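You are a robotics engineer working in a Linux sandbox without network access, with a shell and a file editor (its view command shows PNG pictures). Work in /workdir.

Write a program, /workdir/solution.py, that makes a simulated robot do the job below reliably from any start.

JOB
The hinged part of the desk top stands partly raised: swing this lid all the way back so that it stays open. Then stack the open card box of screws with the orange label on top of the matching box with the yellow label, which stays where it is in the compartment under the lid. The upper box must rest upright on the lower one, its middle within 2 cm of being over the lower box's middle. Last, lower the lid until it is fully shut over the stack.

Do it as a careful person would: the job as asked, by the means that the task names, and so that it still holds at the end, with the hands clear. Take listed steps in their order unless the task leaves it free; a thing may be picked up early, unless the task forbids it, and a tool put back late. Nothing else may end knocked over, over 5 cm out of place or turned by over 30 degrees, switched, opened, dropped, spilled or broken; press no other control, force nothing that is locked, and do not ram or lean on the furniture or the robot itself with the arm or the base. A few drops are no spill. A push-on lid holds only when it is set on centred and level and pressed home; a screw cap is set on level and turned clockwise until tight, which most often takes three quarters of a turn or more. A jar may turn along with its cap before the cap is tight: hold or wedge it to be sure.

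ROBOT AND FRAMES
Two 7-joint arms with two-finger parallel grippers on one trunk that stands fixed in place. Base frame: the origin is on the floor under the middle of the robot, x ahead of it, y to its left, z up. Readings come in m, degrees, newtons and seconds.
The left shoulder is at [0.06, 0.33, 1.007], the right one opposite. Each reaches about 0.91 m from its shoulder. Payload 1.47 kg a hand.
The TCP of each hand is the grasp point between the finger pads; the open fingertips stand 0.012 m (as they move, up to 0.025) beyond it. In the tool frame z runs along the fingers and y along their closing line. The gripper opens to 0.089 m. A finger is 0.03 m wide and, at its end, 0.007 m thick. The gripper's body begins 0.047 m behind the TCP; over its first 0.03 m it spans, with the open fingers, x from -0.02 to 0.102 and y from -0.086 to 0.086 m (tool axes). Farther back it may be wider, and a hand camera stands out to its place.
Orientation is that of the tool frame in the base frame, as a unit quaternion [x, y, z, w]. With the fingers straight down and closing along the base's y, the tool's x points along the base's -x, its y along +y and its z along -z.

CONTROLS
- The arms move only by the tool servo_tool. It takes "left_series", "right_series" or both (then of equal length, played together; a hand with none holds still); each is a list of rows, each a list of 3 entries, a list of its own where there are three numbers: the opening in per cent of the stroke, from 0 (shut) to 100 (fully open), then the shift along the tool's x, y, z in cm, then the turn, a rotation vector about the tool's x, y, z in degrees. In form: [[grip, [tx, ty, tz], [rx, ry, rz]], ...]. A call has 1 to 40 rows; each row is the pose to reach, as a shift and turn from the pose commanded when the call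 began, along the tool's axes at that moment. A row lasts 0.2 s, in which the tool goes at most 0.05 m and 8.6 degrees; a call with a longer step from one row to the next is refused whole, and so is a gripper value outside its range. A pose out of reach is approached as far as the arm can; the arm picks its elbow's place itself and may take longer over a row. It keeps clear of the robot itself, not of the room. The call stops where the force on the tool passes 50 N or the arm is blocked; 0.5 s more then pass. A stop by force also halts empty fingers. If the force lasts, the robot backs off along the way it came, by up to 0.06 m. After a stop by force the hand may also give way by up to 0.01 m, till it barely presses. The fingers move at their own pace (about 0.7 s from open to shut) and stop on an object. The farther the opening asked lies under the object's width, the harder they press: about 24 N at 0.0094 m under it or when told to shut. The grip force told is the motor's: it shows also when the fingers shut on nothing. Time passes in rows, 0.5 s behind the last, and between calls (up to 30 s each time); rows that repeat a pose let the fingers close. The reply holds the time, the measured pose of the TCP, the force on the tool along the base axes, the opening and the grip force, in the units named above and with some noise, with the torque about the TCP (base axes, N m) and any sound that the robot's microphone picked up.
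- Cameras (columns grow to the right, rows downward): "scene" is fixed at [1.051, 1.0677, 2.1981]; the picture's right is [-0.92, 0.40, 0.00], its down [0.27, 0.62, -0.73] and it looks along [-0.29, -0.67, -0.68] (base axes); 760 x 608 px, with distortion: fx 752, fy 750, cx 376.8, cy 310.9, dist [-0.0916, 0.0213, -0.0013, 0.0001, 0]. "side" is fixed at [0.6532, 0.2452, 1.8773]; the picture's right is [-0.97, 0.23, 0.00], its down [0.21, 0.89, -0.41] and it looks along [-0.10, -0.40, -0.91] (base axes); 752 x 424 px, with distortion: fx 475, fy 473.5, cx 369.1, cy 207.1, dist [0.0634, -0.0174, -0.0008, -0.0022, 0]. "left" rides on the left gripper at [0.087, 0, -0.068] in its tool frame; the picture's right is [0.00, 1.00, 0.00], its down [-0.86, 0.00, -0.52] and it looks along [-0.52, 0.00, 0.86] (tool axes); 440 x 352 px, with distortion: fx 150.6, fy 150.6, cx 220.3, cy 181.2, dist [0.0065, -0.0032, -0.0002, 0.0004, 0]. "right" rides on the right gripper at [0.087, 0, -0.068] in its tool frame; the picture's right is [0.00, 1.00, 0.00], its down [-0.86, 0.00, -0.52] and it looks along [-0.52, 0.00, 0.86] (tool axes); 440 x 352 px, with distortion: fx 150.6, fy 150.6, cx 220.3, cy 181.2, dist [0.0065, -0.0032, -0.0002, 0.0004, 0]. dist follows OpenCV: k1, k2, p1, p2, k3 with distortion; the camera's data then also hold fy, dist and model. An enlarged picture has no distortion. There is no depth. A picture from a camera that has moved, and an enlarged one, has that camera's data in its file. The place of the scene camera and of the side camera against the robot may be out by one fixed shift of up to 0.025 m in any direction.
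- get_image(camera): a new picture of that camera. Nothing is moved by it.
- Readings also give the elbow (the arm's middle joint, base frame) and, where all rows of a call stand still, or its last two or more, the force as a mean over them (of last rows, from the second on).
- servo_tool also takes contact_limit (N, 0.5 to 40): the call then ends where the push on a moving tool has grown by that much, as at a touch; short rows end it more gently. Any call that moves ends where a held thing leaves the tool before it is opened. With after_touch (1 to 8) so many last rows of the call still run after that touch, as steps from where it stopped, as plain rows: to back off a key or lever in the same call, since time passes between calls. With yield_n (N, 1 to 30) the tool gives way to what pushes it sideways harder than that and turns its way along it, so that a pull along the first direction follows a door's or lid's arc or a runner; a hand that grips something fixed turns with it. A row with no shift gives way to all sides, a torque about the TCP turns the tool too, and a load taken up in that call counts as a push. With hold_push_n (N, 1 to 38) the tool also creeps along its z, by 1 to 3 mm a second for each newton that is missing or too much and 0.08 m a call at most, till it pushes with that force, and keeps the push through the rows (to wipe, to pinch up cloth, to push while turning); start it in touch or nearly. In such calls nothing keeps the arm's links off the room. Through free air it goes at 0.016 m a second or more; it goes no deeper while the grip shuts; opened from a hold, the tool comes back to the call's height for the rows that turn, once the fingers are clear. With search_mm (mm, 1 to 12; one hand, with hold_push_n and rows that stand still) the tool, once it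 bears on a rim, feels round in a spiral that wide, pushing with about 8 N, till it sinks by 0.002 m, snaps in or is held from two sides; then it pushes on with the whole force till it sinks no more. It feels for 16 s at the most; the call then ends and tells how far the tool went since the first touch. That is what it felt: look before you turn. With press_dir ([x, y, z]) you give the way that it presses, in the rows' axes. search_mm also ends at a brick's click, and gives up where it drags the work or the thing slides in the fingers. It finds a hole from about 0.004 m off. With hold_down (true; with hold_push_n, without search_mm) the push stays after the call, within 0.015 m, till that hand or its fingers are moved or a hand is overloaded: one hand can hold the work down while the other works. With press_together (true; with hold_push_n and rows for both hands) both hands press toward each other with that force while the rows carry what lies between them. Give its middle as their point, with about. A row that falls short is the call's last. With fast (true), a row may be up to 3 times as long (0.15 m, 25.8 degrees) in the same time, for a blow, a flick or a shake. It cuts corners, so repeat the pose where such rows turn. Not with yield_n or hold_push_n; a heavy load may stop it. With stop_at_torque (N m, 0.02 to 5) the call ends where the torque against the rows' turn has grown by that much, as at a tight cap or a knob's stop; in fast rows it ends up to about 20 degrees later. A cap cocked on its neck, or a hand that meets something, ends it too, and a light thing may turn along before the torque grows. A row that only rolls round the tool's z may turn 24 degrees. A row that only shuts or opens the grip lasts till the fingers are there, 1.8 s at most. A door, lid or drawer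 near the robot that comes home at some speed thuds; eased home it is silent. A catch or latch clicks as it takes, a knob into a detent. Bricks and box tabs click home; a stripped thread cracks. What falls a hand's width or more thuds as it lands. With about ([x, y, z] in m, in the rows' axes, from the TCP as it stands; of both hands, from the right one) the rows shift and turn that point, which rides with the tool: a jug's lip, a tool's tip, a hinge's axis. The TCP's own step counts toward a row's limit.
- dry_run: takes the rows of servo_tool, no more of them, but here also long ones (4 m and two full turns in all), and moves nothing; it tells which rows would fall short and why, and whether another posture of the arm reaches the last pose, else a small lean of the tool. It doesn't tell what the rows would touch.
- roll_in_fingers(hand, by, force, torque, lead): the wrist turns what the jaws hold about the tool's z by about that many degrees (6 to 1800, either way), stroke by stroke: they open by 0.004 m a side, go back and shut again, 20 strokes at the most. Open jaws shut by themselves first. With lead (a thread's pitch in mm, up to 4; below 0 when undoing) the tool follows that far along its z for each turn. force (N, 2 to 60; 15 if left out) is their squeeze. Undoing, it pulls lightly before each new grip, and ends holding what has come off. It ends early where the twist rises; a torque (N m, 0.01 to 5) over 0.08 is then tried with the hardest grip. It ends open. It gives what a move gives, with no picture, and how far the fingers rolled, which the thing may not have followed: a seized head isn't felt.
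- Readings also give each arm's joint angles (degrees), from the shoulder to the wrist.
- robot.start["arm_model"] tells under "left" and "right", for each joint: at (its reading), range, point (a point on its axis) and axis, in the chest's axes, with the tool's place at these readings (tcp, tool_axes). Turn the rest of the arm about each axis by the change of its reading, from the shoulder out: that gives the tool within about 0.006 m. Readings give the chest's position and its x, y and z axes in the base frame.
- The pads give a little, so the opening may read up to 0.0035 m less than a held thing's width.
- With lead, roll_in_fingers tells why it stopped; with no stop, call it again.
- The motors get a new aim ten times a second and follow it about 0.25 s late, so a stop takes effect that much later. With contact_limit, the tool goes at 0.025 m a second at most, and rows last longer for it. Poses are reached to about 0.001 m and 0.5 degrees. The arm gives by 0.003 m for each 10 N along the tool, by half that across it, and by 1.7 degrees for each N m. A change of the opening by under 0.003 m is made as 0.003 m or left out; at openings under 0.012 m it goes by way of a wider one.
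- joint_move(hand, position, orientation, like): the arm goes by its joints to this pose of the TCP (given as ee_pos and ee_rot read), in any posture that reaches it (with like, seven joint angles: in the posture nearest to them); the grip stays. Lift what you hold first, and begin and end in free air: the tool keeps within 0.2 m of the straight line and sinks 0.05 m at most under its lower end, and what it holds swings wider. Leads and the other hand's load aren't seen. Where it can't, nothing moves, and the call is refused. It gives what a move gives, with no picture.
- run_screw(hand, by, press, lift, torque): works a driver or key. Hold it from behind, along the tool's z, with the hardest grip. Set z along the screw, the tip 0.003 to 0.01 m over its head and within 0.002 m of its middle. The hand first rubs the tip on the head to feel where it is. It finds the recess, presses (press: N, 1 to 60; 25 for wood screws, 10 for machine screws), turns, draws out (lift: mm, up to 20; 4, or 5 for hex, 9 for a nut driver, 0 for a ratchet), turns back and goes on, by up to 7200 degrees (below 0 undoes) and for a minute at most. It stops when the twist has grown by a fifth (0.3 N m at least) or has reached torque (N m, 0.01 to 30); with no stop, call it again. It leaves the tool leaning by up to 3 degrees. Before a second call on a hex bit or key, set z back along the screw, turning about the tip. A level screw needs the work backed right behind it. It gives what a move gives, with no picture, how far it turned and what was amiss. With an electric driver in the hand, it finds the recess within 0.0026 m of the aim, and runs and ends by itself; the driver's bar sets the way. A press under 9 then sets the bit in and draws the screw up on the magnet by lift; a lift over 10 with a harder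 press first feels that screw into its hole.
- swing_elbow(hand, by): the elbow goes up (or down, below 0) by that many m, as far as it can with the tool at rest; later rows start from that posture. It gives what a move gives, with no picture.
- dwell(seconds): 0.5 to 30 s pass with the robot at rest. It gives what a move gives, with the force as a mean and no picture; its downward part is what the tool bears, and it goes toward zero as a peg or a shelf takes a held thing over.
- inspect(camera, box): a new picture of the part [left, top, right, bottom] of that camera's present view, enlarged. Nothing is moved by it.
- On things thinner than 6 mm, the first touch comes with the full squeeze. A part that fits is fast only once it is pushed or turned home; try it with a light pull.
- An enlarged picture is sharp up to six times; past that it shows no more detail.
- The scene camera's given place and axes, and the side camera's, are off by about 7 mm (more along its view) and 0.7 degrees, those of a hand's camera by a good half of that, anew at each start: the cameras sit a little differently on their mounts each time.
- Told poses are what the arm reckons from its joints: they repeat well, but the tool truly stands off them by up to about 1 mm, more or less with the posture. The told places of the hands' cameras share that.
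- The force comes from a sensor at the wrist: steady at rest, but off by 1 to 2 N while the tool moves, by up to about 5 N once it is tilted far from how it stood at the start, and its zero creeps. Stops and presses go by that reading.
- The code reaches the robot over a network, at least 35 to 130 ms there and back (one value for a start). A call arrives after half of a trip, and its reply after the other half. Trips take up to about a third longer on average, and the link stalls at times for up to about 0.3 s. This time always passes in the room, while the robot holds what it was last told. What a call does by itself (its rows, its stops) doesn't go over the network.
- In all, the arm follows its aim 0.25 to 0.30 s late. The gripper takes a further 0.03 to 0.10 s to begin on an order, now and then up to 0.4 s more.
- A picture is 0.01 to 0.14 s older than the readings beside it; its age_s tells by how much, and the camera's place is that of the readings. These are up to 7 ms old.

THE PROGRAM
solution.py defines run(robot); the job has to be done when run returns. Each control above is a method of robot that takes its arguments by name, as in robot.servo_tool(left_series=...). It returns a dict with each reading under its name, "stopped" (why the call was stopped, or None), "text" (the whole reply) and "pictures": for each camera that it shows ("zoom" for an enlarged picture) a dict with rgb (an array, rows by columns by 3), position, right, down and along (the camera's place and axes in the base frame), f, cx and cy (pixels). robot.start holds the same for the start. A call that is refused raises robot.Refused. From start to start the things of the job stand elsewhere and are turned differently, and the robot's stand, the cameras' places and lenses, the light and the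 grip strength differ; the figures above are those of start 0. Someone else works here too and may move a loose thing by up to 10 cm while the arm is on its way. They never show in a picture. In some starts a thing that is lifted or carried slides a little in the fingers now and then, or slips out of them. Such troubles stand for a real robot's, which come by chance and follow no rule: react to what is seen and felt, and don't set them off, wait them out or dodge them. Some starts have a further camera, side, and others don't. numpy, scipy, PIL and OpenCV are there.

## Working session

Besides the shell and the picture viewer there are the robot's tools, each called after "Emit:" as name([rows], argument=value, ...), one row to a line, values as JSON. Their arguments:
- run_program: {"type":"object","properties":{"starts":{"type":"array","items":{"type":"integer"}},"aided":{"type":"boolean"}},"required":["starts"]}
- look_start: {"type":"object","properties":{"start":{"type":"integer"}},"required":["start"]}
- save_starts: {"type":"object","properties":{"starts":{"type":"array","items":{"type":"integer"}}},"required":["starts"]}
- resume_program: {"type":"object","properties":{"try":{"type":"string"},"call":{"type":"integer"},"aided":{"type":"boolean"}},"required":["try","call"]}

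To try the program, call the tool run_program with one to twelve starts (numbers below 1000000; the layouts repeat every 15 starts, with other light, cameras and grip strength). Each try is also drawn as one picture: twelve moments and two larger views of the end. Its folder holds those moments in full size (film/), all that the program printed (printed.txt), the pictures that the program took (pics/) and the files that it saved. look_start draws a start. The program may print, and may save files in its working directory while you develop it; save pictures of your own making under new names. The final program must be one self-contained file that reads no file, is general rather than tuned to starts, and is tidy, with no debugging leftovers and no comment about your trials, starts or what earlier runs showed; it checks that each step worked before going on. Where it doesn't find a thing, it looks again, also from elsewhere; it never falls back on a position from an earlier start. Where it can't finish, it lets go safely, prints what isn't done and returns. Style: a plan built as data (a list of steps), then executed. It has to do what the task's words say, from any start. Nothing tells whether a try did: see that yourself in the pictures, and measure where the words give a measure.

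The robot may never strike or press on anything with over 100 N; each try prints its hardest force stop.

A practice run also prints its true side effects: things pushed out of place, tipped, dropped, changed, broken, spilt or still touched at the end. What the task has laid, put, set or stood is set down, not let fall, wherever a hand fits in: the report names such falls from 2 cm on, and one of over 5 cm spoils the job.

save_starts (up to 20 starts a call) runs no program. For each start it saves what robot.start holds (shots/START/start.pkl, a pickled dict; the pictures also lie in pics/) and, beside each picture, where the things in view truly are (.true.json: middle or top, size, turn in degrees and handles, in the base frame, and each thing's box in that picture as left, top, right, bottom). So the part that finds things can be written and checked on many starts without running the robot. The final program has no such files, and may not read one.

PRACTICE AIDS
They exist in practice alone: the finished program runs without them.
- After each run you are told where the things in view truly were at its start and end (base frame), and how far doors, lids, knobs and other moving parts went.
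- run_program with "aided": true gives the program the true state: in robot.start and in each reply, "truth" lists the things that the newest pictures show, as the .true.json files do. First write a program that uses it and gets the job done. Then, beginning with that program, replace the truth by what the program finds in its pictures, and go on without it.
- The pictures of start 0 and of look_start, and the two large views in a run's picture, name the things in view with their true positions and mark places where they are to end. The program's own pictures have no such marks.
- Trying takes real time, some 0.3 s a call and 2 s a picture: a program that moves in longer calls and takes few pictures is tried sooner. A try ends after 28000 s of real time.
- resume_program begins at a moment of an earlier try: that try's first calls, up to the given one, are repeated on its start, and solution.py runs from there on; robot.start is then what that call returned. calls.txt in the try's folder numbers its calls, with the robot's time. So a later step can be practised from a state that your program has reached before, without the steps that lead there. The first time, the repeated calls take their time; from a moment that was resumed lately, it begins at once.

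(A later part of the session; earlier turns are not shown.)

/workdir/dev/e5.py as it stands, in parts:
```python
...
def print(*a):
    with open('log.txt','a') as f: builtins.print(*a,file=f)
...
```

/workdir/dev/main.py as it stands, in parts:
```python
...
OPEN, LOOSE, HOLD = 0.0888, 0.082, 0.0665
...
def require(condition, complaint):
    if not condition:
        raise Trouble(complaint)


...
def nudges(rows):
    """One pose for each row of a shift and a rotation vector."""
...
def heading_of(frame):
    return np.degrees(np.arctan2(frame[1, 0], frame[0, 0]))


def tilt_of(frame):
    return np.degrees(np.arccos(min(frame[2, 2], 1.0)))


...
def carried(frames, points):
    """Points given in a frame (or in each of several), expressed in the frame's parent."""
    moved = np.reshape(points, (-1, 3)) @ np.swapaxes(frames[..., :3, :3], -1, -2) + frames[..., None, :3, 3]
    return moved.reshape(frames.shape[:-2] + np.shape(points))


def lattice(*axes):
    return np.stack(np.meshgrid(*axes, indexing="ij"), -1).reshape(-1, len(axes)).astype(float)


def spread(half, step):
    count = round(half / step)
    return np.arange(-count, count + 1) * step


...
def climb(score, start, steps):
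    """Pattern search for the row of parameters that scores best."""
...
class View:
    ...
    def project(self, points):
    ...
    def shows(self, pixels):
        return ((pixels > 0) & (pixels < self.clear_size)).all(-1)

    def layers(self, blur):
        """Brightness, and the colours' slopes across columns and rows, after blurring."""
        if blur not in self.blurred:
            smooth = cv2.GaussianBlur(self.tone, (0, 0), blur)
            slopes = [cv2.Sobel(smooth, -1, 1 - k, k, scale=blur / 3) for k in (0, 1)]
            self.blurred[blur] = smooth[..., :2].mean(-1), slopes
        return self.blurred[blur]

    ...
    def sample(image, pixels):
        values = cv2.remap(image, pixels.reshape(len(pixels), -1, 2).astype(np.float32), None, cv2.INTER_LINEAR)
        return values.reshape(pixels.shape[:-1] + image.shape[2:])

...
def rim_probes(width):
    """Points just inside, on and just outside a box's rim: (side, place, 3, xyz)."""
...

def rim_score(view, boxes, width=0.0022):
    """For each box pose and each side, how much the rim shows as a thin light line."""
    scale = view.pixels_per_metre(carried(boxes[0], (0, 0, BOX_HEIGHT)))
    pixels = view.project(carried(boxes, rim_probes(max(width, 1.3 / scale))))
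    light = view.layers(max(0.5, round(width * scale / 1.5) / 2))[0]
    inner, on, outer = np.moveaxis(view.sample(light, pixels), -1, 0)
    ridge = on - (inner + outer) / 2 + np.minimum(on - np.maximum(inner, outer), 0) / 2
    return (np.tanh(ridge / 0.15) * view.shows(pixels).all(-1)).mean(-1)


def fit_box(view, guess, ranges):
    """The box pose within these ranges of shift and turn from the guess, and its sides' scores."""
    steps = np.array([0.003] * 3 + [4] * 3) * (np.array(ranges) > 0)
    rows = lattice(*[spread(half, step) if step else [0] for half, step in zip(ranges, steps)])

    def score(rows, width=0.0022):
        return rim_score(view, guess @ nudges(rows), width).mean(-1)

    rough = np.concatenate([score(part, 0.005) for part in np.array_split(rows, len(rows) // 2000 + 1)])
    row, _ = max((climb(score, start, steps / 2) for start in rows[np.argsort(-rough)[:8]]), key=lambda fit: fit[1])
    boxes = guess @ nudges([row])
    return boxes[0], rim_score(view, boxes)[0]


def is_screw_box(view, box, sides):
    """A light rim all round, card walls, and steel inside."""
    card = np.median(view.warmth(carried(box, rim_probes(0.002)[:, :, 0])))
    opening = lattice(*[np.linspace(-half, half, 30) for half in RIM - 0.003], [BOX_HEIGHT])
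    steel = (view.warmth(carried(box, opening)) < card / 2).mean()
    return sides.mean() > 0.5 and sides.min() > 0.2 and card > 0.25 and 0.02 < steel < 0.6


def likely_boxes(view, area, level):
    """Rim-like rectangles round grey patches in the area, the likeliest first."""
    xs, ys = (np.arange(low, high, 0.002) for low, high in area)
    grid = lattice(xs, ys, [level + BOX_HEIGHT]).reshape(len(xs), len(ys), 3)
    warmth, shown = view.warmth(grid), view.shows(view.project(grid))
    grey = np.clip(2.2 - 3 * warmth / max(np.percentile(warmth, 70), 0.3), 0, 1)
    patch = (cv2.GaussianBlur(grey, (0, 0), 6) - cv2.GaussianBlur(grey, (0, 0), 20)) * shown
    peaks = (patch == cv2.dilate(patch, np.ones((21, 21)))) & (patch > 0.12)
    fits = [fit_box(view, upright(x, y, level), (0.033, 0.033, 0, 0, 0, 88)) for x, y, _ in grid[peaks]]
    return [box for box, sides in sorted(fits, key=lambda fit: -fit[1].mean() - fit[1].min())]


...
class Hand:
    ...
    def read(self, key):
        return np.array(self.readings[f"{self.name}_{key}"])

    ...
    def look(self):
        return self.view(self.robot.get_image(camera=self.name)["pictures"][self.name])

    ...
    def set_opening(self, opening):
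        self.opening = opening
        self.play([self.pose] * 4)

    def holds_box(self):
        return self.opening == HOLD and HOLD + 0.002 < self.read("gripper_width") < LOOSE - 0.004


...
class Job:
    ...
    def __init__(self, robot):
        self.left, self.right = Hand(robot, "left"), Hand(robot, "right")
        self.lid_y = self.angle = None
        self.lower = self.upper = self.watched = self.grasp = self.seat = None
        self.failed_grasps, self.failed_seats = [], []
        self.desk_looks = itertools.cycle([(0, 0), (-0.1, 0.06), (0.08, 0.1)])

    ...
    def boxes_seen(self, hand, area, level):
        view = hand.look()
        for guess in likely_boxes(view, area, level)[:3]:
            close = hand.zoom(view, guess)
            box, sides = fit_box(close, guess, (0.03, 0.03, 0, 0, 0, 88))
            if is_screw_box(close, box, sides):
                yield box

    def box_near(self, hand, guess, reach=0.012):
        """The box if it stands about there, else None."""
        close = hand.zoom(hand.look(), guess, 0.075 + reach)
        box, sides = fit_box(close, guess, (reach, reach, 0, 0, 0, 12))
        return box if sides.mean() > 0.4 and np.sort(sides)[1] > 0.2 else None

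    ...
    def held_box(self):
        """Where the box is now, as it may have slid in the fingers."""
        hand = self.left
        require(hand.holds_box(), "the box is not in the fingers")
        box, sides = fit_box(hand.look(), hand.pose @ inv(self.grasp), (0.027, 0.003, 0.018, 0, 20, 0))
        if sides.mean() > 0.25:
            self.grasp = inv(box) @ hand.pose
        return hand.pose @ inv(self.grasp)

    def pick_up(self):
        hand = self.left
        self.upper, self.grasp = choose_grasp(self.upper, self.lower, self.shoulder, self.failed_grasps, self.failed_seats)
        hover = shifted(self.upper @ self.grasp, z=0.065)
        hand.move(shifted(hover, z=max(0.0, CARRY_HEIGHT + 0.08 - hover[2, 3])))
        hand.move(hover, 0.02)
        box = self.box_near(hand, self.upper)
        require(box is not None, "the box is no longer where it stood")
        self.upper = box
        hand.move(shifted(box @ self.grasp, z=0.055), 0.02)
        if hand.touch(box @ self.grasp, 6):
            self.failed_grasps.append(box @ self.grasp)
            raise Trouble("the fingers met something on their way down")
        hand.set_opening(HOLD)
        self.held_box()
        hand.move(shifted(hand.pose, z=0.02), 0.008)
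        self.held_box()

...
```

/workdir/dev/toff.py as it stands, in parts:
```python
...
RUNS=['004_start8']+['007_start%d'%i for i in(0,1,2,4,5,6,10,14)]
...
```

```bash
        require(gap(box, self.lower, 2) < STACK_TOLERANCE, "the upper box stands off the middle")

    def clear_boxes(self):
        """Put a held box back where it stood, and raise the left hand clear."""
        hand = self.left
        if hand.holds_box():
            hand.move(shifted(hand.pose, z=CARRY_HEIGHT - (hand.pose @ inv(self.grasp))[2, 3]), 0.015)
            hand.move(shifted(self.upper, z=CARRY_HEIGHT - self.upper[2, 3]) @ self.grasp, 0.02)
            self.lower_onto(self.upper)
            self.let_go()
        hand.opening = max(hand.opening, LOOSE)
        hand.move(shifted(hand.pose, z=max(0.0, 0.9 - hand.pose[2, 3])), 0.02, tolerance=0.05)
        hand.opening = OPEN

    def clear_hands(self):
        self.clear_boxes()
        self.left.move(LEFT_REST, tolerance=0.05)
        self.right.swing(self.lid_lookout(), LID_POSTURE)


Step = namedtuple("Step", "goal action recovery resume_at")


def make_plan(job):
    """Each step, what makes things safe if it fails, and the step to go on from after that."""
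    return [
        Step("find the desk", job.find_desk, None, "find the desk"),
        Step("swing the lid back", job.open_lid, job.leave_lid, "swing the lid back"),
        Step("point the right camera at the compartment", job.take_watch, job.leave_lid, "point the right camera at the compartment"),
        Step("find the lower box", job.find_lower_box, job.clear_boxes, "find the lower box"),
        Step("find the upper box", job.find_upper_box, job.clear_boxes, "find the upper box"),
        Step("pick up the upper box", job.pick_up, job.clear_boxes, "find the upper box"),
        Step("carry it over the lower box", job.carry, job.clear_boxes, "find the lower box"),
        Step("set it on the lower box", job.set_on_stack, job.clear_boxes, "find the lower box"),
        Step("confirm the stack", job.check_stack, job.clear_boxes, "find the lower box"),
        Step("take the hands out of the lid's way", job.clear_hands, None, "take the hands out of the lid's way"),
        Step("draw the lid forward", job.draw_lid_forward, job.leave_lid, "draw the lid forward"),
        Step("ease the lid shut", job.ease_lid_shut, job.leave_lid, "draw the lid forward"),
    ]


def attempt(robot, goal, action):
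    try:
        action()
    except (Trouble, robot.Refused) as trouble:
        print(f"Could not {goal}: {trouble}.")
        return False
    return True


def run(robot):
    plan = make_plan(Job(robot))
    goals = [step.goal for step in plan]
    failures = Counter()
    index = 0
    while index < len(plan):
        step = plan[index]
        if attempt(robot, step.goal, step.action):
            index += 1
            continue
        if step.recovery:
            attempt(robot, "get clear", step.recovery)
        failures[step.goal] += 1
        if failures[step.goal] == TRIES:
            print("Not done: " + "; ".join(goals[index:]) + ".")
            return
        index = goals.index(step.resume_at)
    print("The boxes are stacked and the lid is shut.")
E
cat > toff.py <<'E'
import sys; sys.path.insert(0,'/workdir/dev')
from main import *
import base,pickle,time
np.set_printoptions(precision=3,suppress=True,linewidth=170)
assert np.allclose(hand_pose((0,0,0),-25,30)[:3,:3],base.tool_frame(-25,30)) and np.allclose(hand_pose((0,0,0),-25,30,False)[:3,:3],base.tool_frame(-25,30,False))
RUNS=['004_start8']+['007_start%d'%i for i in(0,1,2,4,5,6,10,14)]
def tool(st,h): return pose(st[h+'_ee_pos'],Rotation.from_quat(st[h+'_ee_rot']).as_matrix())
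CAL={}
def cal(r,h):
    if (r,h) not in CAL:
        s=pickle.load(open(f"/workdir/shots/{r.split('start')[1]}/start.pkl",'rb'))
        CAL[r,h]=camera_error([View(s['pictures'][h],np.eye(4),tool(s,h),np.zeros(3))])
    return CAL[r,h]
def get(r,tag,h='left'):
    d=pickle.load(open(f'/workdir/runs/{r}/{tag}.pkl','rb'))
    return View(d['cam'],np.eye(4),tool(d['st'],h),cal(r,h)),d['truth']
def tb(t): return upright(*t['centre'][:2],t['centre'][2]-.0225,t['yaw']+90)
def err(a,b):
    d=inv(b)@a; return np.r_[1000*d[:3,3],np.degrees(Rotation.from_matrix(d[:3,:3]).as_rotvec())].round(1)
if __name__=='__main__':
  for tag in('grip','lift','carry','low','touch'):
    for r in RUNS:
        v,T=get(r,tag+'_full'); B=tb(T['box of hinge screws']); t=time.time()
        b,s=fit_box(v,B@nudges([(.007,0,-.005,0,6,0)])[0],(0.027,0.003,0.018,0,20,0))
        print(tag,r,'tilt',round(180-tilt_of(v.tool)),T['box of hinge screws']['tilt'],err(b,B),s.round(2),round(s.mean(),2),round(time.time()-t,1))
E
python toff.py
```

```text
grip 004_start8 tilt 15 0 [-3.6  1.5 -5.4  0.   2.5  0. ] [0.96 0.   0.37 0.73] 0.51 0.2
grip 007_start0 tilt 40 0 [ 1.3 -1.5 -1.4  0.  -7.5  0. ] [ 0.62  0.94  0.46 -0.  ] 0.5 0.2
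grip 007_start1 tilt 15 0 [-2.  -0.4 -4.8  0.   3.5  0. ] [0.98 0.59 0.27 0.63] 0.62 0.2
grip 007_start2 tilt 10 0 [-2.1  1.1 -5.2  0.   1.   0. ] [0.97 0.41 0.28 0.76] 0.61 0.2
grip 007_start4 tilt 35 0 [  7.    4.1 -15.6   0.   -6.    0. ] [0.77 0.97 0.56 0.24] 0.64 0.2
grip 007_start5 tilt 30 0 [  8.1   2.6 -12.3   0.   -7.    0. ] [0.92 0.96 0.4  0.09] 0.59 0.2
grip 007_start6 tilt 15 0 [ 1.8 -1.9 -7.8  0.  -2.5  0. ] [0.97 0.72 0.38 0.52] 0.65 0.2
grip 007_start10 tilt 40 0 [-0.1  1.5 -0.9  0.   1.5  0. ] [ 0.71  0.97 -0.25  0.84] 0.57 0.2
grip 007_start14 tilt 35 0 [  5.9   0.4 -11.7   0.   -5.    0. ] [0.85 0.04 0.87 0.43] 0.55 0.2
lift 004_start8 tilt 15 0 [ 1.5  1.1 -7.4  0.  -3.   0. ] [0.94 0.57 0.22 0.58] 0.57 0.2
lift 007_start0 tilt 40 0 [ 1.8 -1.1 -1.1  0.  -7.5  0. ] [0.72 0.96 0.58 0.16] 0.6 0.2
lift 007_start1 tilt 15 0 [-3.6 -0.8 -5.4  0.   4.   0. ] [0.95 0.58 0.3  0.76] 0.65 0.2
lift 007_start2 tilt 10 0 [-1.7  1.1 -4.8  0.   1.   0. ] [0.98 0.46 0.24 0.63] 0.58 0.2
lift 007_start4 tilt 35 0 [ 10.9   1.1  -7.3   0.  -14.    0. ] [0.66 0.98 0.32 0.28] 0.56 0.2
lift 007_start5 tilt 30 1 [  9.4   0.7  -7.5   0.  -11.    0. ] [0.82 0.97 0.29 0.28] 0.59 0.2
lift 007_start6 tilt 15 1 [ 4.9 -1.9 -7.4  0.  -5.5  0. ] [ 0.98 -0.13  0.45  0.63] 0.48 0.2
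lift 007_start10 tilt 40 0 [ 3.9  0.  -5.8  0.  -0.5  0. ] [0.68 0.21 0.92 0.75] 0.64 0.2
lift 007_start14 tilt 35 0 [  7.5   0.4 -11.1   0.   -7.    0. ] [0.62 0.18 0.71 0.45] 0.49 0.2
carry 004_start8 tilt 15 0 [ 1.5  1.1 -7.1 -0.  -3.   0. ] [0.97 0.65 0.4  0.57] 0.65 0.2
carry 007_start0 tilt 39 3 [ 3.  -0.4 -7.2 -0.   1.   0. ] [0.7  0.16 0.9  0.57] 0.58 0.2
carry 007_start1 tilt 15 0 [ -8.7   2.6 -10.9  -0.   10.    0. ] [ 0.99  0.76  0.29 -0.03] 0.5 0.2
carry 007_start2 tilt 10 1 [-0.9 -1.1 -1.5  0.  -0.5  0. ] [0.98 0.56 0.79 0.17] 0.63 0.2
carry 007_start4 tilt 35 0 [ 10.8   1.9  -8.4   0.  -14.    0. ] [0.81 0.95 0.49 0.46] 0.68 0.2
carry 007_start5 tilt 30 0 [ 10.8   0.4  -8.4  -0.  -10.5  -0. ] [0.75 0.98 0.53 0.38] 0.66 0.2
carry 007_start6 tilt 15 2 [-2.6 -1.1 -6.6 -0.   0.5  0. ] [0.99 0.57 0.91 0.13] 0.65 0.2
carry 007_start10 tilt 40 0 [-1.1  0.4 -6.4 -0.  -0.5  0. ] [-0.18  0.87  0.86  0.71] 0.57 0.2
carry 007_start14 tilt 35 0 [ 4.1 -1.1 -7.3  0.  -6.   0. ] [ 0.91 -0.1   0.6   0.69] 0.52 0.2
low 004_start8 tilt 15 0 [ 2.8  1.9 -5.3 -0.  -4.   0. ] [0.99 0.52 0.54 0.23] 0.57 0.2
low 007_start0 tilt 41 2 [ 2.5 -1.1 -7.9 -0.   1.5  0. ] [0.81 0.14 0.85 0.69] 0.62 0.2
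low 007_start1 tilt 15 0 [-7.4 -0.4 -9.5 -0.  10.   0. ] [0.97 0.73 0.28 0.35] 0.58 0.2
low 007_start2 tilt 10 1 [-4.1  0.8 -6.5  0.   1.5  0. ] [ 0.97  0.85  0.73 -0.03] 0.63 0.2
low 007_start4 tilt 35 0 [ 10.1   2.3  -8.    0.  -14.    0. ] [0.78 0.97 0.4  0.41] 0.64 0.2
low 007_start5 tilt 30 0 [  8.3   1.5 -10.4   0.   -8.    0. ] [0.95 0.98 0.63 0.47] 0.76 0.2
low 007_start6 tilt 15 2 [-2.1 -1.5 -5.9 -0.   0.5  0. ] [0.99 0.59 0.92 0.83] 0.83 0.2
low 007_start10 tilt 40 0 [ 1.3 -0.7 -2.1 -0.  -8.   0. ] [0.77 0.95 0.61 0.25] 0.64 0.2
low 007_start14 tilt 35 0 [-0.2 -4.1 -1.6  0.  -4.  -0. ] [0.74 0.87 0.61 0.1 ] 0.58 0.2
touch 004_start8 tilt 15 0 [ -2.7  -0.8 -11.5   0.    0.5   0. ] [ 0.99  0.6  -0.    0.72] 0.58 0.2
touch 007_start0 tilt 40 2 [ 3.  -0.4 -7.6 -0.   0.5  0. ] [0.78 0.11 0.91 0.63] 0.61 0.2
touch 007_start1 tilt 15 0 [-3.3 -0.4 -5.8 -0.   4.  -0. ] [0.97 0.53 0.4  0.66] 0.64 0.2
touch 007_start2 tilt 10 0 [-3.3  0.8 -5.8  0.   1.5  0. ] [0.98 0.91 0.78 0.45] 0.78 0.2
touch 007_start4 tilt 35 0 [ 10.9   2.3  -6.9  -0.  -14.5   0. ] [0.76 0.96 0.41 0.38] 0.63 0.2
touch 007_start5 tilt 30 0 [ 4.6  1.5 -9.7  0.  -5.  -0. ] [0.93 0.71 0.28 0.65] 0.64 0.2
touch 007_start6 tilt 15 1 [-1.7 -1.9 -5.6 -0.   0.5  0. ] [0.99 0.65 0.92 0.88] 0.86 0.2
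touch 007_start10 tilt 40 0 [ 2.4 -0.4 -1.9 -0.  -8.   0. ] [0.53 0.97 0.59 0.19] 0.57 0.2
touch 007_start14 tilt 35 0 [-0.6 -4.1 -2.3  0.  -2.5  0. ] [0.64 0.96 0.8  0.04] 0.61 0.2
```

```bash
cd /workdir/dev; python - <<'E'
s=open('main.py').read()
a=s.index("def fit_box("); b=s.index("def is_screw_box")
s=s[:a]+'''def best_pose(score, guess, ranges):
    """The pose within these ranges of shift and turn from the guess that score(poses, width) likes best."""
    steps = np.array([0.003] * 3 + [4] * 3) * (np.array(ranges) > 0)
    rows = lattice(*[spread(half, step) if step else [0] for half, step in zip(ranges, steps)])
    rough = np.concatenate([score(guess @ nudges(part), 0.005) for part in np.array_split(rows, len(rows) // 1000 + 1)])
    fits = [climb(lambda near: score(guess @ nudges(near), 0.0022), start, steps / 2)
            for start in rows[np.argsort(-rough)[:8]]]
    row, value = max(fits, key=lambda fit: fit[1])
    return guess @ nudges([row])[0], value


def fit_box(view, guess, reach, turn):
    """The upright box near the guess, and how clearly each side of its rim shows."""
    box, _ = best_pose(lambda boxes, width: rim_score(view, boxes, width).mean(-1), guess, (reach, reach, 0, 0, 0, turn))
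    return box, rim_score(view, box[None], 0.0022)[0]


def track_box(first_view, first_box, view, guess):
    """Where a box between the jaws is now, by matching its screws and rim with an earlier picture."""
    screws = lattice(spread(0.045, 0.003), spread(0.027, 0.003), [0.008])
    parts = [screws, rim_probes(0.003)[:, :, :2].reshape(-1, 3)]
    parts = [part[first_view.shows(first_view.project(carried(first_box, part)))] for part in parts]

    def texture(source, boxes, points, width):
        blur = round(width * 400, 1)
        values = source.sample(source.layers(blur)[0] - source.layers(3 * blur)[0], source.project(carried(boxes, points)))
        values = np.tanh(values / 0.1)
        return values / (norm(values, axis=1, keepdims=True) + 1e-6)

    def score(boxes, width):
        return np.mean([texture(view, boxes, part, width) @ texture(first_view, first_box[None], part, width)[0]
                        for part in parts], 0)

    return best_pose(score, guess, (0.027, 0, 0.021, 0, 24, 0))


'''+s[b:]
s=s.replace("def rim_score(view, boxes, width=0.0022)","def rim_score(view, boxes, width)")
s=s.replace("(0.033, 0.033, 0, 0, 0, 88)","0.033, 88").replace("(0.03, 0.03, 0, 0, 0, 88)","0.03, 88").replace("(reach, reach, 0, 0, 0, 12)","reach, 12")
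open('main.py','w').write(s)
s=open('toff.py').read()
s=s[:s.index("if __name__")]+'''if __name__=='__main__':
  for r in RUNS:
    v0,T0=get(r,'grip_full'); B0=tb(T0['box of hinge screws'])
    for tag in('down0','lift','carry','low','touch'):
        v,T=get(r,tag+'_full'); B=tb(T['box of hinge screws']); t=time.time()
        G=v.tool@inv(v0.tool)@B0
        b,s=track_box(v0,B0,v,G@nudges([(.007,0,-.005,0,6,0)])[0])
        print(tag,r,'tilt',round(180-tilt_of(v.tool)),T['box of hinge screws']['tilt'],'vs truth',err(b,B),'vs rigid',err(b,G)[[0,2,4]],s.round(2),round(time.time()-t,1))
'''
open('toff.py','w').write(s)
E
python toff.py
```

```text
down0 004_start8 tilt 15 0 vs truth [-1.6  1.6 -2.3  0.   1.  -0.1] vs rigid [-1.9 -3.3  1. ] 0.5 0.3
lift 004_start8 tilt 15 0 vs truth [-0.  -0.  -0.  -0.6  0.  -0.1] vs rigid [-0.  -0.1  0. ] 0.92 0.2
carry 004_start8 tilt 15 0 vs truth [-0.4  0.5 -0.2 -0.3 -0.  -0. ] vs rigid [-0.7  0.3  0. ] 0.83 0.3
low 004_start8 tilt 15 0 vs truth [ 0.2  0.1  0.4 -0.2 -0.5  0. ] vs rigid [-0.4 -0.1 -0.5] 0.81 0.3
touch 004_start8 tilt 15 0 vs truth [-0.4  0.6 -0.2 -0.3  0.5 -0. ] vs rigid [-0.8 -0.4  0.5] 0.74 0.2
down0 007_start0 tilt 40 0 vs truth [ 0.4 -0.1  0.3 -0.5  0.6 -0. ] vs rigid [-0.  -0.1 -0. ] 0.81 0.3
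lift 007_start0 tilt 40 0 vs truth [ 0.4  0.4  0.1 -0.1  0.2 -0.1] vs rigid [ 0.3 -0.2 -0. ] 0.96 0.2
carry 007_start0 tilt 39 3 vs truth [-0.7  0.4 -0.7 -0.5  2.9  0.1] vs rigid [-0.7 -6.1  2. ] 0.64 0.2
low 007_start0 tilt 41 2 vs truth [-0.6  0.3 -1.5 -0.4  1.7  0.2] vs rigid [-0.6 -5.7  2. ] 0.61 0.2
touch 007_start0 tilt 40 2 vs truth [-0.9  1.  -0.9  0.   2.3  0.2] vs rigid [-1.1 -6.4  2. ] 0.67 0.2
down0 007_start1 tilt 15 0 vs truth [-0.8  0.3 -0.9  0.1  0.5 -0.6] vs rigid [-0.9 -1.5  0.5] 0.66 0.2
lift 007_start1 tilt 15 0 vs truth [-0.7 -0.4 -0.5  0.1  0.5 -0.6] vs rigid [-0.1 -0.5  0. ] 0.92 0.2
carry 007_start1 tilt 15 0 vs truth [-0.2 -0.6 -0.  -0.  -0.6 -0.1] vs rigid [ 0.3 -0.5 -0.5] 0.71 0.2
low 007_start1 tilt 15 0 vs truth [ 0.2 -0.9  0.6 -0.1 -0.5 -0.6] vs rigid [-0.1 -0.5 -0.5] 0.76 0.2
touch 007_start1 tilt 15 0 vs truth [-0.5 -0.  -0.5 -0.1 -0.4 -0.7] vs rigid [-0.1 -0.5 -0.5] 0.8 0.2
down0 007_start2 tilt 10 0 vs truth [-3.1  1.5 -2.9  0.5  2.  -0.3] vs rigid [-4.1 -3.5  2. ] 0.5 0.3
lift 007_start2 tilt 10 0 vs truth [ 0.3  0.3  0.4 -0.1 -0.  -0.5] vs rigid [0.4 0.2 0. ] 0.96 0.2
carry 007_start2 tilt 10 1 vs truth [ 0.   0.4  1.9 -0.1 -0.8 -0.4] vs rigid [ 0.4 -3.5 -0.5] 0.58 0.2
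low 007_start2 tilt 10 1 vs truth [-0.8  0.9 -0.7  0.1 -0.2 -0.3] vs rigid [-1.  -5.7 -0.5] 0.64 0.2
touch 007_start2 tilt 10 0 vs truth [-0.9  0.9 -0.9  0.1  0.3 -0.3] vs rigid [-1.3 -5.3  0. ] 0.65 0.2
down0 007_start4 tilt 35 0 vs truth [-1.7  1.6 -4.  -0.   0.6  0. ] vs rigid [-2.5 -5.5  0.5] 0.45 0.3
lift 007_start4 tilt 35 0 vs truth [-0.6  0.4  0.2 -0.5  0.3 -0. ] vs rigid [-0.1 -0.9 -0. ] 0.89 0.3
carry 007_start4 tilt 35 0 vs truth [-0.2  1.  -1.   0.  -0.   0.2] vs rigid [-0.6 -1.6 -0. ] 0.69 0.3
low 007_start4 tilt 35 0 vs truth [-1.2 -0.4 -0.2 -0.   0.2 -0.3] vs rigid [-0.9 -1.2  0. ] 0.74 0.3
touch 007_start4 tilt 35 0 vs truth [-0.8  0.5 -0.  -0.1  0.8  0.2] vs rigid [-0.5 -0.8  0.5] 0.78 0.3
down0 007_start5 tilt 30 0 vs truth [ -8.2   1.8 -18.1   0.2  16.5  -0.1] vs rigid [ -7.7 -18.9  16.5] 0.43 0.3
lift 007_start5 tilt 30 1 vs truth [-1.4  0.   0.2  0.   0.6 -0.5] vs rigid [-0.4 -0.1 -0. ] 0.89 0.3
carry 007_start5 tilt 30 0 vs truth [ 2.   1.9 -7.   0.1 -1.1 -0.4] vs rigid [ 0.8 -7.  -1.5] 0.32 0.3
low 007_start5 tilt 30 0 vs truth [-0.9  0.4  0.8  0.1  1.3 -0.9] vs rigid [-0.1 -0.5  1. ] 0.7 0.2
touch 007_start5 tilt 30 0 vs truth [-0.8  0.9 -1.   0.1  0.7 -0.3] vs rigid [-0.1 -1.2  0.5] 0.68 0.3
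down0 007_start6 tilt 15 0 vs truth [-0.   0.5  0.9 -0.6 -0.   0. ] vs rigid [ 0.5  1.3 -0.5] 0.75 0.3
lift 007_start6 tilt 15 1 vs truth [-0.4 -0.1  0.4 -0.1  1.1  0.1] vs rigid [-0.4 -0.1  0.5] 0.95 0.2
carry 007_start6 tilt 15 2 vs truth [ 1.   0.5  0.3 -0.3 -1.4  0.2] vs rigid [ 0.5 -5.8 -1.5] 0.7 0.3
low 007_start6 tilt 15 2 vs truth [ 1.6  0.1  1.3 -0.3 -1.9  0.2] vs rigid [ 2.2 -4.5 -2. ] 0.64 0.3
touch 007_start6 tilt 15 1 vs truth [ 0.8  0.1  1.  -0.4 -0.3  0.3] vs rigid [ 0.2 -5.4 -0.5] 0.7 0.3
down0 007_start10 tilt 40 0 vs truth [ 0.3 -0.6  5.5 -0.1  4.3 -0.6] vs rigid [-0.3  4.8  4. ] 0.48 0.3
lift 007_start10 tilt 40 0 vs truth [ 0.2  0.3  0.5 -0.2 -0.5 -0.5] vs rigid [-0.  -0.1 -0.5] 0.97 0.3
carry 007_start10 tilt 40 0 vs truth [ 0.3  1.  -2.  -0.2 -2.1 -0.9] vs rigid [ 0.2 -1.6 -2.5] 0.69 0.3
low 007_start10 tilt 40 0 vs truth [-0.9  0.5 -1.1  0.3 -1.7 -0.5] vs rigid [-0.6 -1.9 -2. ] 0.74 0.3
touch 007_start10 tilt 40 0 vs truth [ 0.7  0.5 -0.9 -0.2 -2.6 -0.4] vs rigid [ 0.3 -0.5 -3. ] 0.76 0.3
down0 007_start14 tilt 35 0 vs truth [ 0.5  0.3  1.7 -0.  -3.   0.1] vs rigid [-0.2  2.2 -3. ] 0.65 0.3
lift 007_start14 tilt 35 0 vs truth [ 0.9 -0.1  0.5 -0.  -0.5  0. ] vs rigid [-0.  -0.1 -0. ] 0.93 0.3
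carry 007_start14 tilt 35 0 vs truth [ 0.5  0.7 -2.4  0.2  1.8  0.1] vs rigid [ 0.4 -2.8  1.5] 0.58 0.3
low 007_start14 tilt 35 0 vs truth [-0.   0.5 -1.   0.2  1.3  0. ] vs rigid [ 0.3 -0.9  1.5] 0.65 0.3
touch 007_start14 tilt 35 0 vs truth [ 0.3  0.1 -0.8 -0.   0.8  0.1] vs rigid [ 0.7 -0.6  1. ] 0.66 0.3
```

```bash
cd /workdir/dev; python - <<'E'
s=open('main.py').read()
s=s.replace("(0.027, 0, 0.021, 0, 24, 0))","(0.024, 0.003, 0.021, 0, 24, 0))")
s=s.replace('''        box, sides = fit_box(hand.look(), hand.pose @ inv(self.grasp), (0.027, 0.003, 0.018, 0, 20, 0))
        if sides.mean() > 0.25:
''','''        box, match = track_box(*self.as_gripped, hand.look(), hand.pose @ inv(self.grasp))
        if match > 0.35:
''')
s=s.replace('''        hand.set_opening(HOLD)
        self.held_box()
''','''        hand.set_opening(HOLD)
        require(hand.holds_box(), "the fingers did not close on the box")
        self.as_gripped = hand.look(), hand.pose @ inv(self.grasp)
''')
s=s.replace("self.watched = self.grasp = self.seat = None","self.watched = self.grasp = self.as_gripped = self.seat = None")
open('main.py','w').write(s)
E
cat > trace.py <<'E'


# ======== dev trace
import builtins as _b, time as _t
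def _log(*a):
    with open('log.txt', 'a') as f: _b.print(*a, file=f)
def _f(x):
    if isinstance(x, np.ndarray) and x.shape == (4, 4):
        return '<%.4f %.4f %.4f h%.1f t%.1f>' % (*x[:3, 3], heading_of(x), tilt_of(x))
    if isinstance(x, np.ndarray): return str(np.round(x, 3).tolist())
    if isinstance(x, (tuple, list)): return '(' + ', '.join(map(_f, x)) + ')'
    if isinstance(x, (float, np.floating)): return '%.3f' % x
    return str(x) if not isinstance(x, (View, Hand, Job)) else '.'
def _wrap(owner, name, args=False):
    get = (lambda: owner[name]) if isinstance(owner, dict) else (lambda: getattr(owner, name))
    fn = get()
    def g(*a, **k):
        t = _t.process_time(); r = fn(*a, **k)
        _log('  *', name, _f(a) if args else '', '->', _f(r), '[%.1fs]' % (_t.process_time() - t)); return r
    if isinstance(owner, dict): owner[name] = g
    else: setattr(owner, name, g)
for _n in ('camera_error', 'search_desk', 'lid_angle', 'choose_grasp', 'track_box'): _wrap(globals(), _n)
_wrap(globals(), 'is_screw_box', True)
for _n in ('box_near', 'lower_box_moved', 'lower_onto'): _wrap(Job, _n)
_fit_box = fit_box
def fit_box(view, guess, reach, turn):
    r = _fit_box(view, guess, reach, turn)
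    if turn < 80: _log('    fit', _f(guess), _f(r))
    return r
_attempt = attempt
def attempt(robot, goal, action):
    _log('STEP', goal); ok = _attempt(robot, goal, action); j = action.__self__
    _log('  =>', ok, 'desk', _f(j.left.frame), 'angle', _f(j.angle), 'lower', _f(j.lower), 'upper', _f(j.upper), 'seat', _f(j.seat)); return ok
def print(*a):
    _b.print(*a); _log('PRINT', *a)
class _Proxy:
    def __init__(s, r): s.r = r; s.start = r.start; s.Refused = r.Refused; s.n = 0
    def __getattr__(s, name):
        fn = getattr(s.r, name)
        def g(**k):
            s.n += 1; rep = fn(**k)
            if name in ('get_image', 'inspect'): _log('  ', s.n, name, k)
            else:
                h = k.get('hand') or ('left' if 'left_series' in k else 'right' if 'right_series' in k else s.__dict__.get('h', 'left')); s.h = h
                extra = [l[:160] for l in rep['text'].split('\n') if not l.startswith(('left', 'right', 'chest', 'time', 'stop'))]
                _log('  ', s.n, name[:5], h[0], rep['time'], 'n%d' % len(k.get(h + '_series', [])), 'p', rep[h + '_ee_pos'], 'F', rep[h + '_wrist_force'], 'w', rep[h + '_gripper_width'], rep[h + '_gripper_force'],
                     'q', np.round(rep[h + '_joint angles']).astype(int).tolist(), (rep['stopped'] or '')[:110], *extra)
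            return rep
        return g
_run = run
def run(robot): _run(_Proxy(robot))
E
cat > mk.sh <<'E'
cd /workdir; cat dev/main.py dev/trace.py > solution.py; python -c "import solution"
E
sh mk.sh
```

```text
(no output)
```

Emit:
run_program(starts=[100,105])

```text
start 100: the program ran to its end; ended at 162 s after 78 calls; force stops 0; side effects: none; picture: runs/009_start100/film.png
truly, at the start (base frame, m): hinged desk lid middle [0.863, -0.18, 0.916], turned to 38.0 degrees (shut 0.0, open 80.0); box of hinge screws middle [0.645, 0.236, 0.772], turned -90.0 degrees; box of wood screws middle [0.819, -0.033, 0.622], turned 24.0 degrees
truly, at the end (base frame, m): hinged desk lid middle [0.8, -0.18, 0.729], turned to -0.0 degrees (shut 0.0, open 80.0); box of hinge screws middle [0.819, -0.034, 0.667], turned -100.0 degrees; box of wood screws middle [0.82, -0.033, 0.622], turned 24.0 degrees; pencil middle [0.72, 0.455, 0.754], turned 3.0 degrees; steel dish middle [0.88, 0.4, 0.77], turned -90.0 degrees
truly, parts that move: hinged desk lid turns from 0 (shut) to 80 (open) degrees: 38 at the start, -0 to 80 on the way, -0 at the end; lid stay tube turns from -5 (shut) to 60 (open) degrees: 14.8 at the start, 14.8 to 14.8 on the way, 14.8 at the end; lid stay rod slides from -5 (shut) to 160 (open) mm: 119.4 at the start, 119.4 to 119.4 on the way, 119.4 at the end
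The boxes are stacked and the lid is shut.

start 105: the program ran to its end; ended at 155 s after 76 calls; force stops 0; side effects: none; picture: runs/009_start105/film.png
truly, at the start (base frame, m): hinged desk lid middle [0.863, -0.28, 0.916], turned to 38.0 degrees (shut 0.0, open 80.0); box of hinge screws middle [0.737, 0.116, 0.772], turned -90.0 degrees; box of wood screws middle [0.732, -0.054, 0.622], turned 40.0 degrees
truly, at the end (base frame, m): hinged desk lid middle [0.8, -0.28, 0.729], turned to -0.0 degrees (shut 0.0, open 80.0); box of hinge screws middle [0.731, -0.057, 0.667], turned -65.0 degrees; box of wood screws middle [0.732, -0.054, 0.622], turned 40.0 degrees; pencil middle [0.72, 0.355, 0.754], turned 3.0 degrees; cross screwdriver middle [0.73, 0.44, 0.765], turned -10.0 degrees; steel dish middle [0.88, 0.3, 0.77], turned -90.0 degrees; wide heat-shrink sleeve middle [0.883, 0.482, 0.757], turned -92.0 degrees; wide heat-shrink sleeve middle [0.897, 0.478, 0.757], turned -90.0 degrees; sanding block middle [0.89, 0.13, 0.765], turned -85.0 degrees
truly, parts that move: hinged desk lid turns from 0 (shut) to 80 (open) degrees: 38 at the start, -0 to 80 on the way, -0 at the end; lid stay tube turns from -5 (shut) to 60 (open) degrees: 14.8 at the start, -0.1 to 14.8 on the way, -0.1 at the end; lid stay rod slides from -5 (shut) to 160 (open) mm: 119.4 at the start, -0.1 to 119.4 on the way, -0.1 at the end
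The boxes are stacked and the lid is shut.
```

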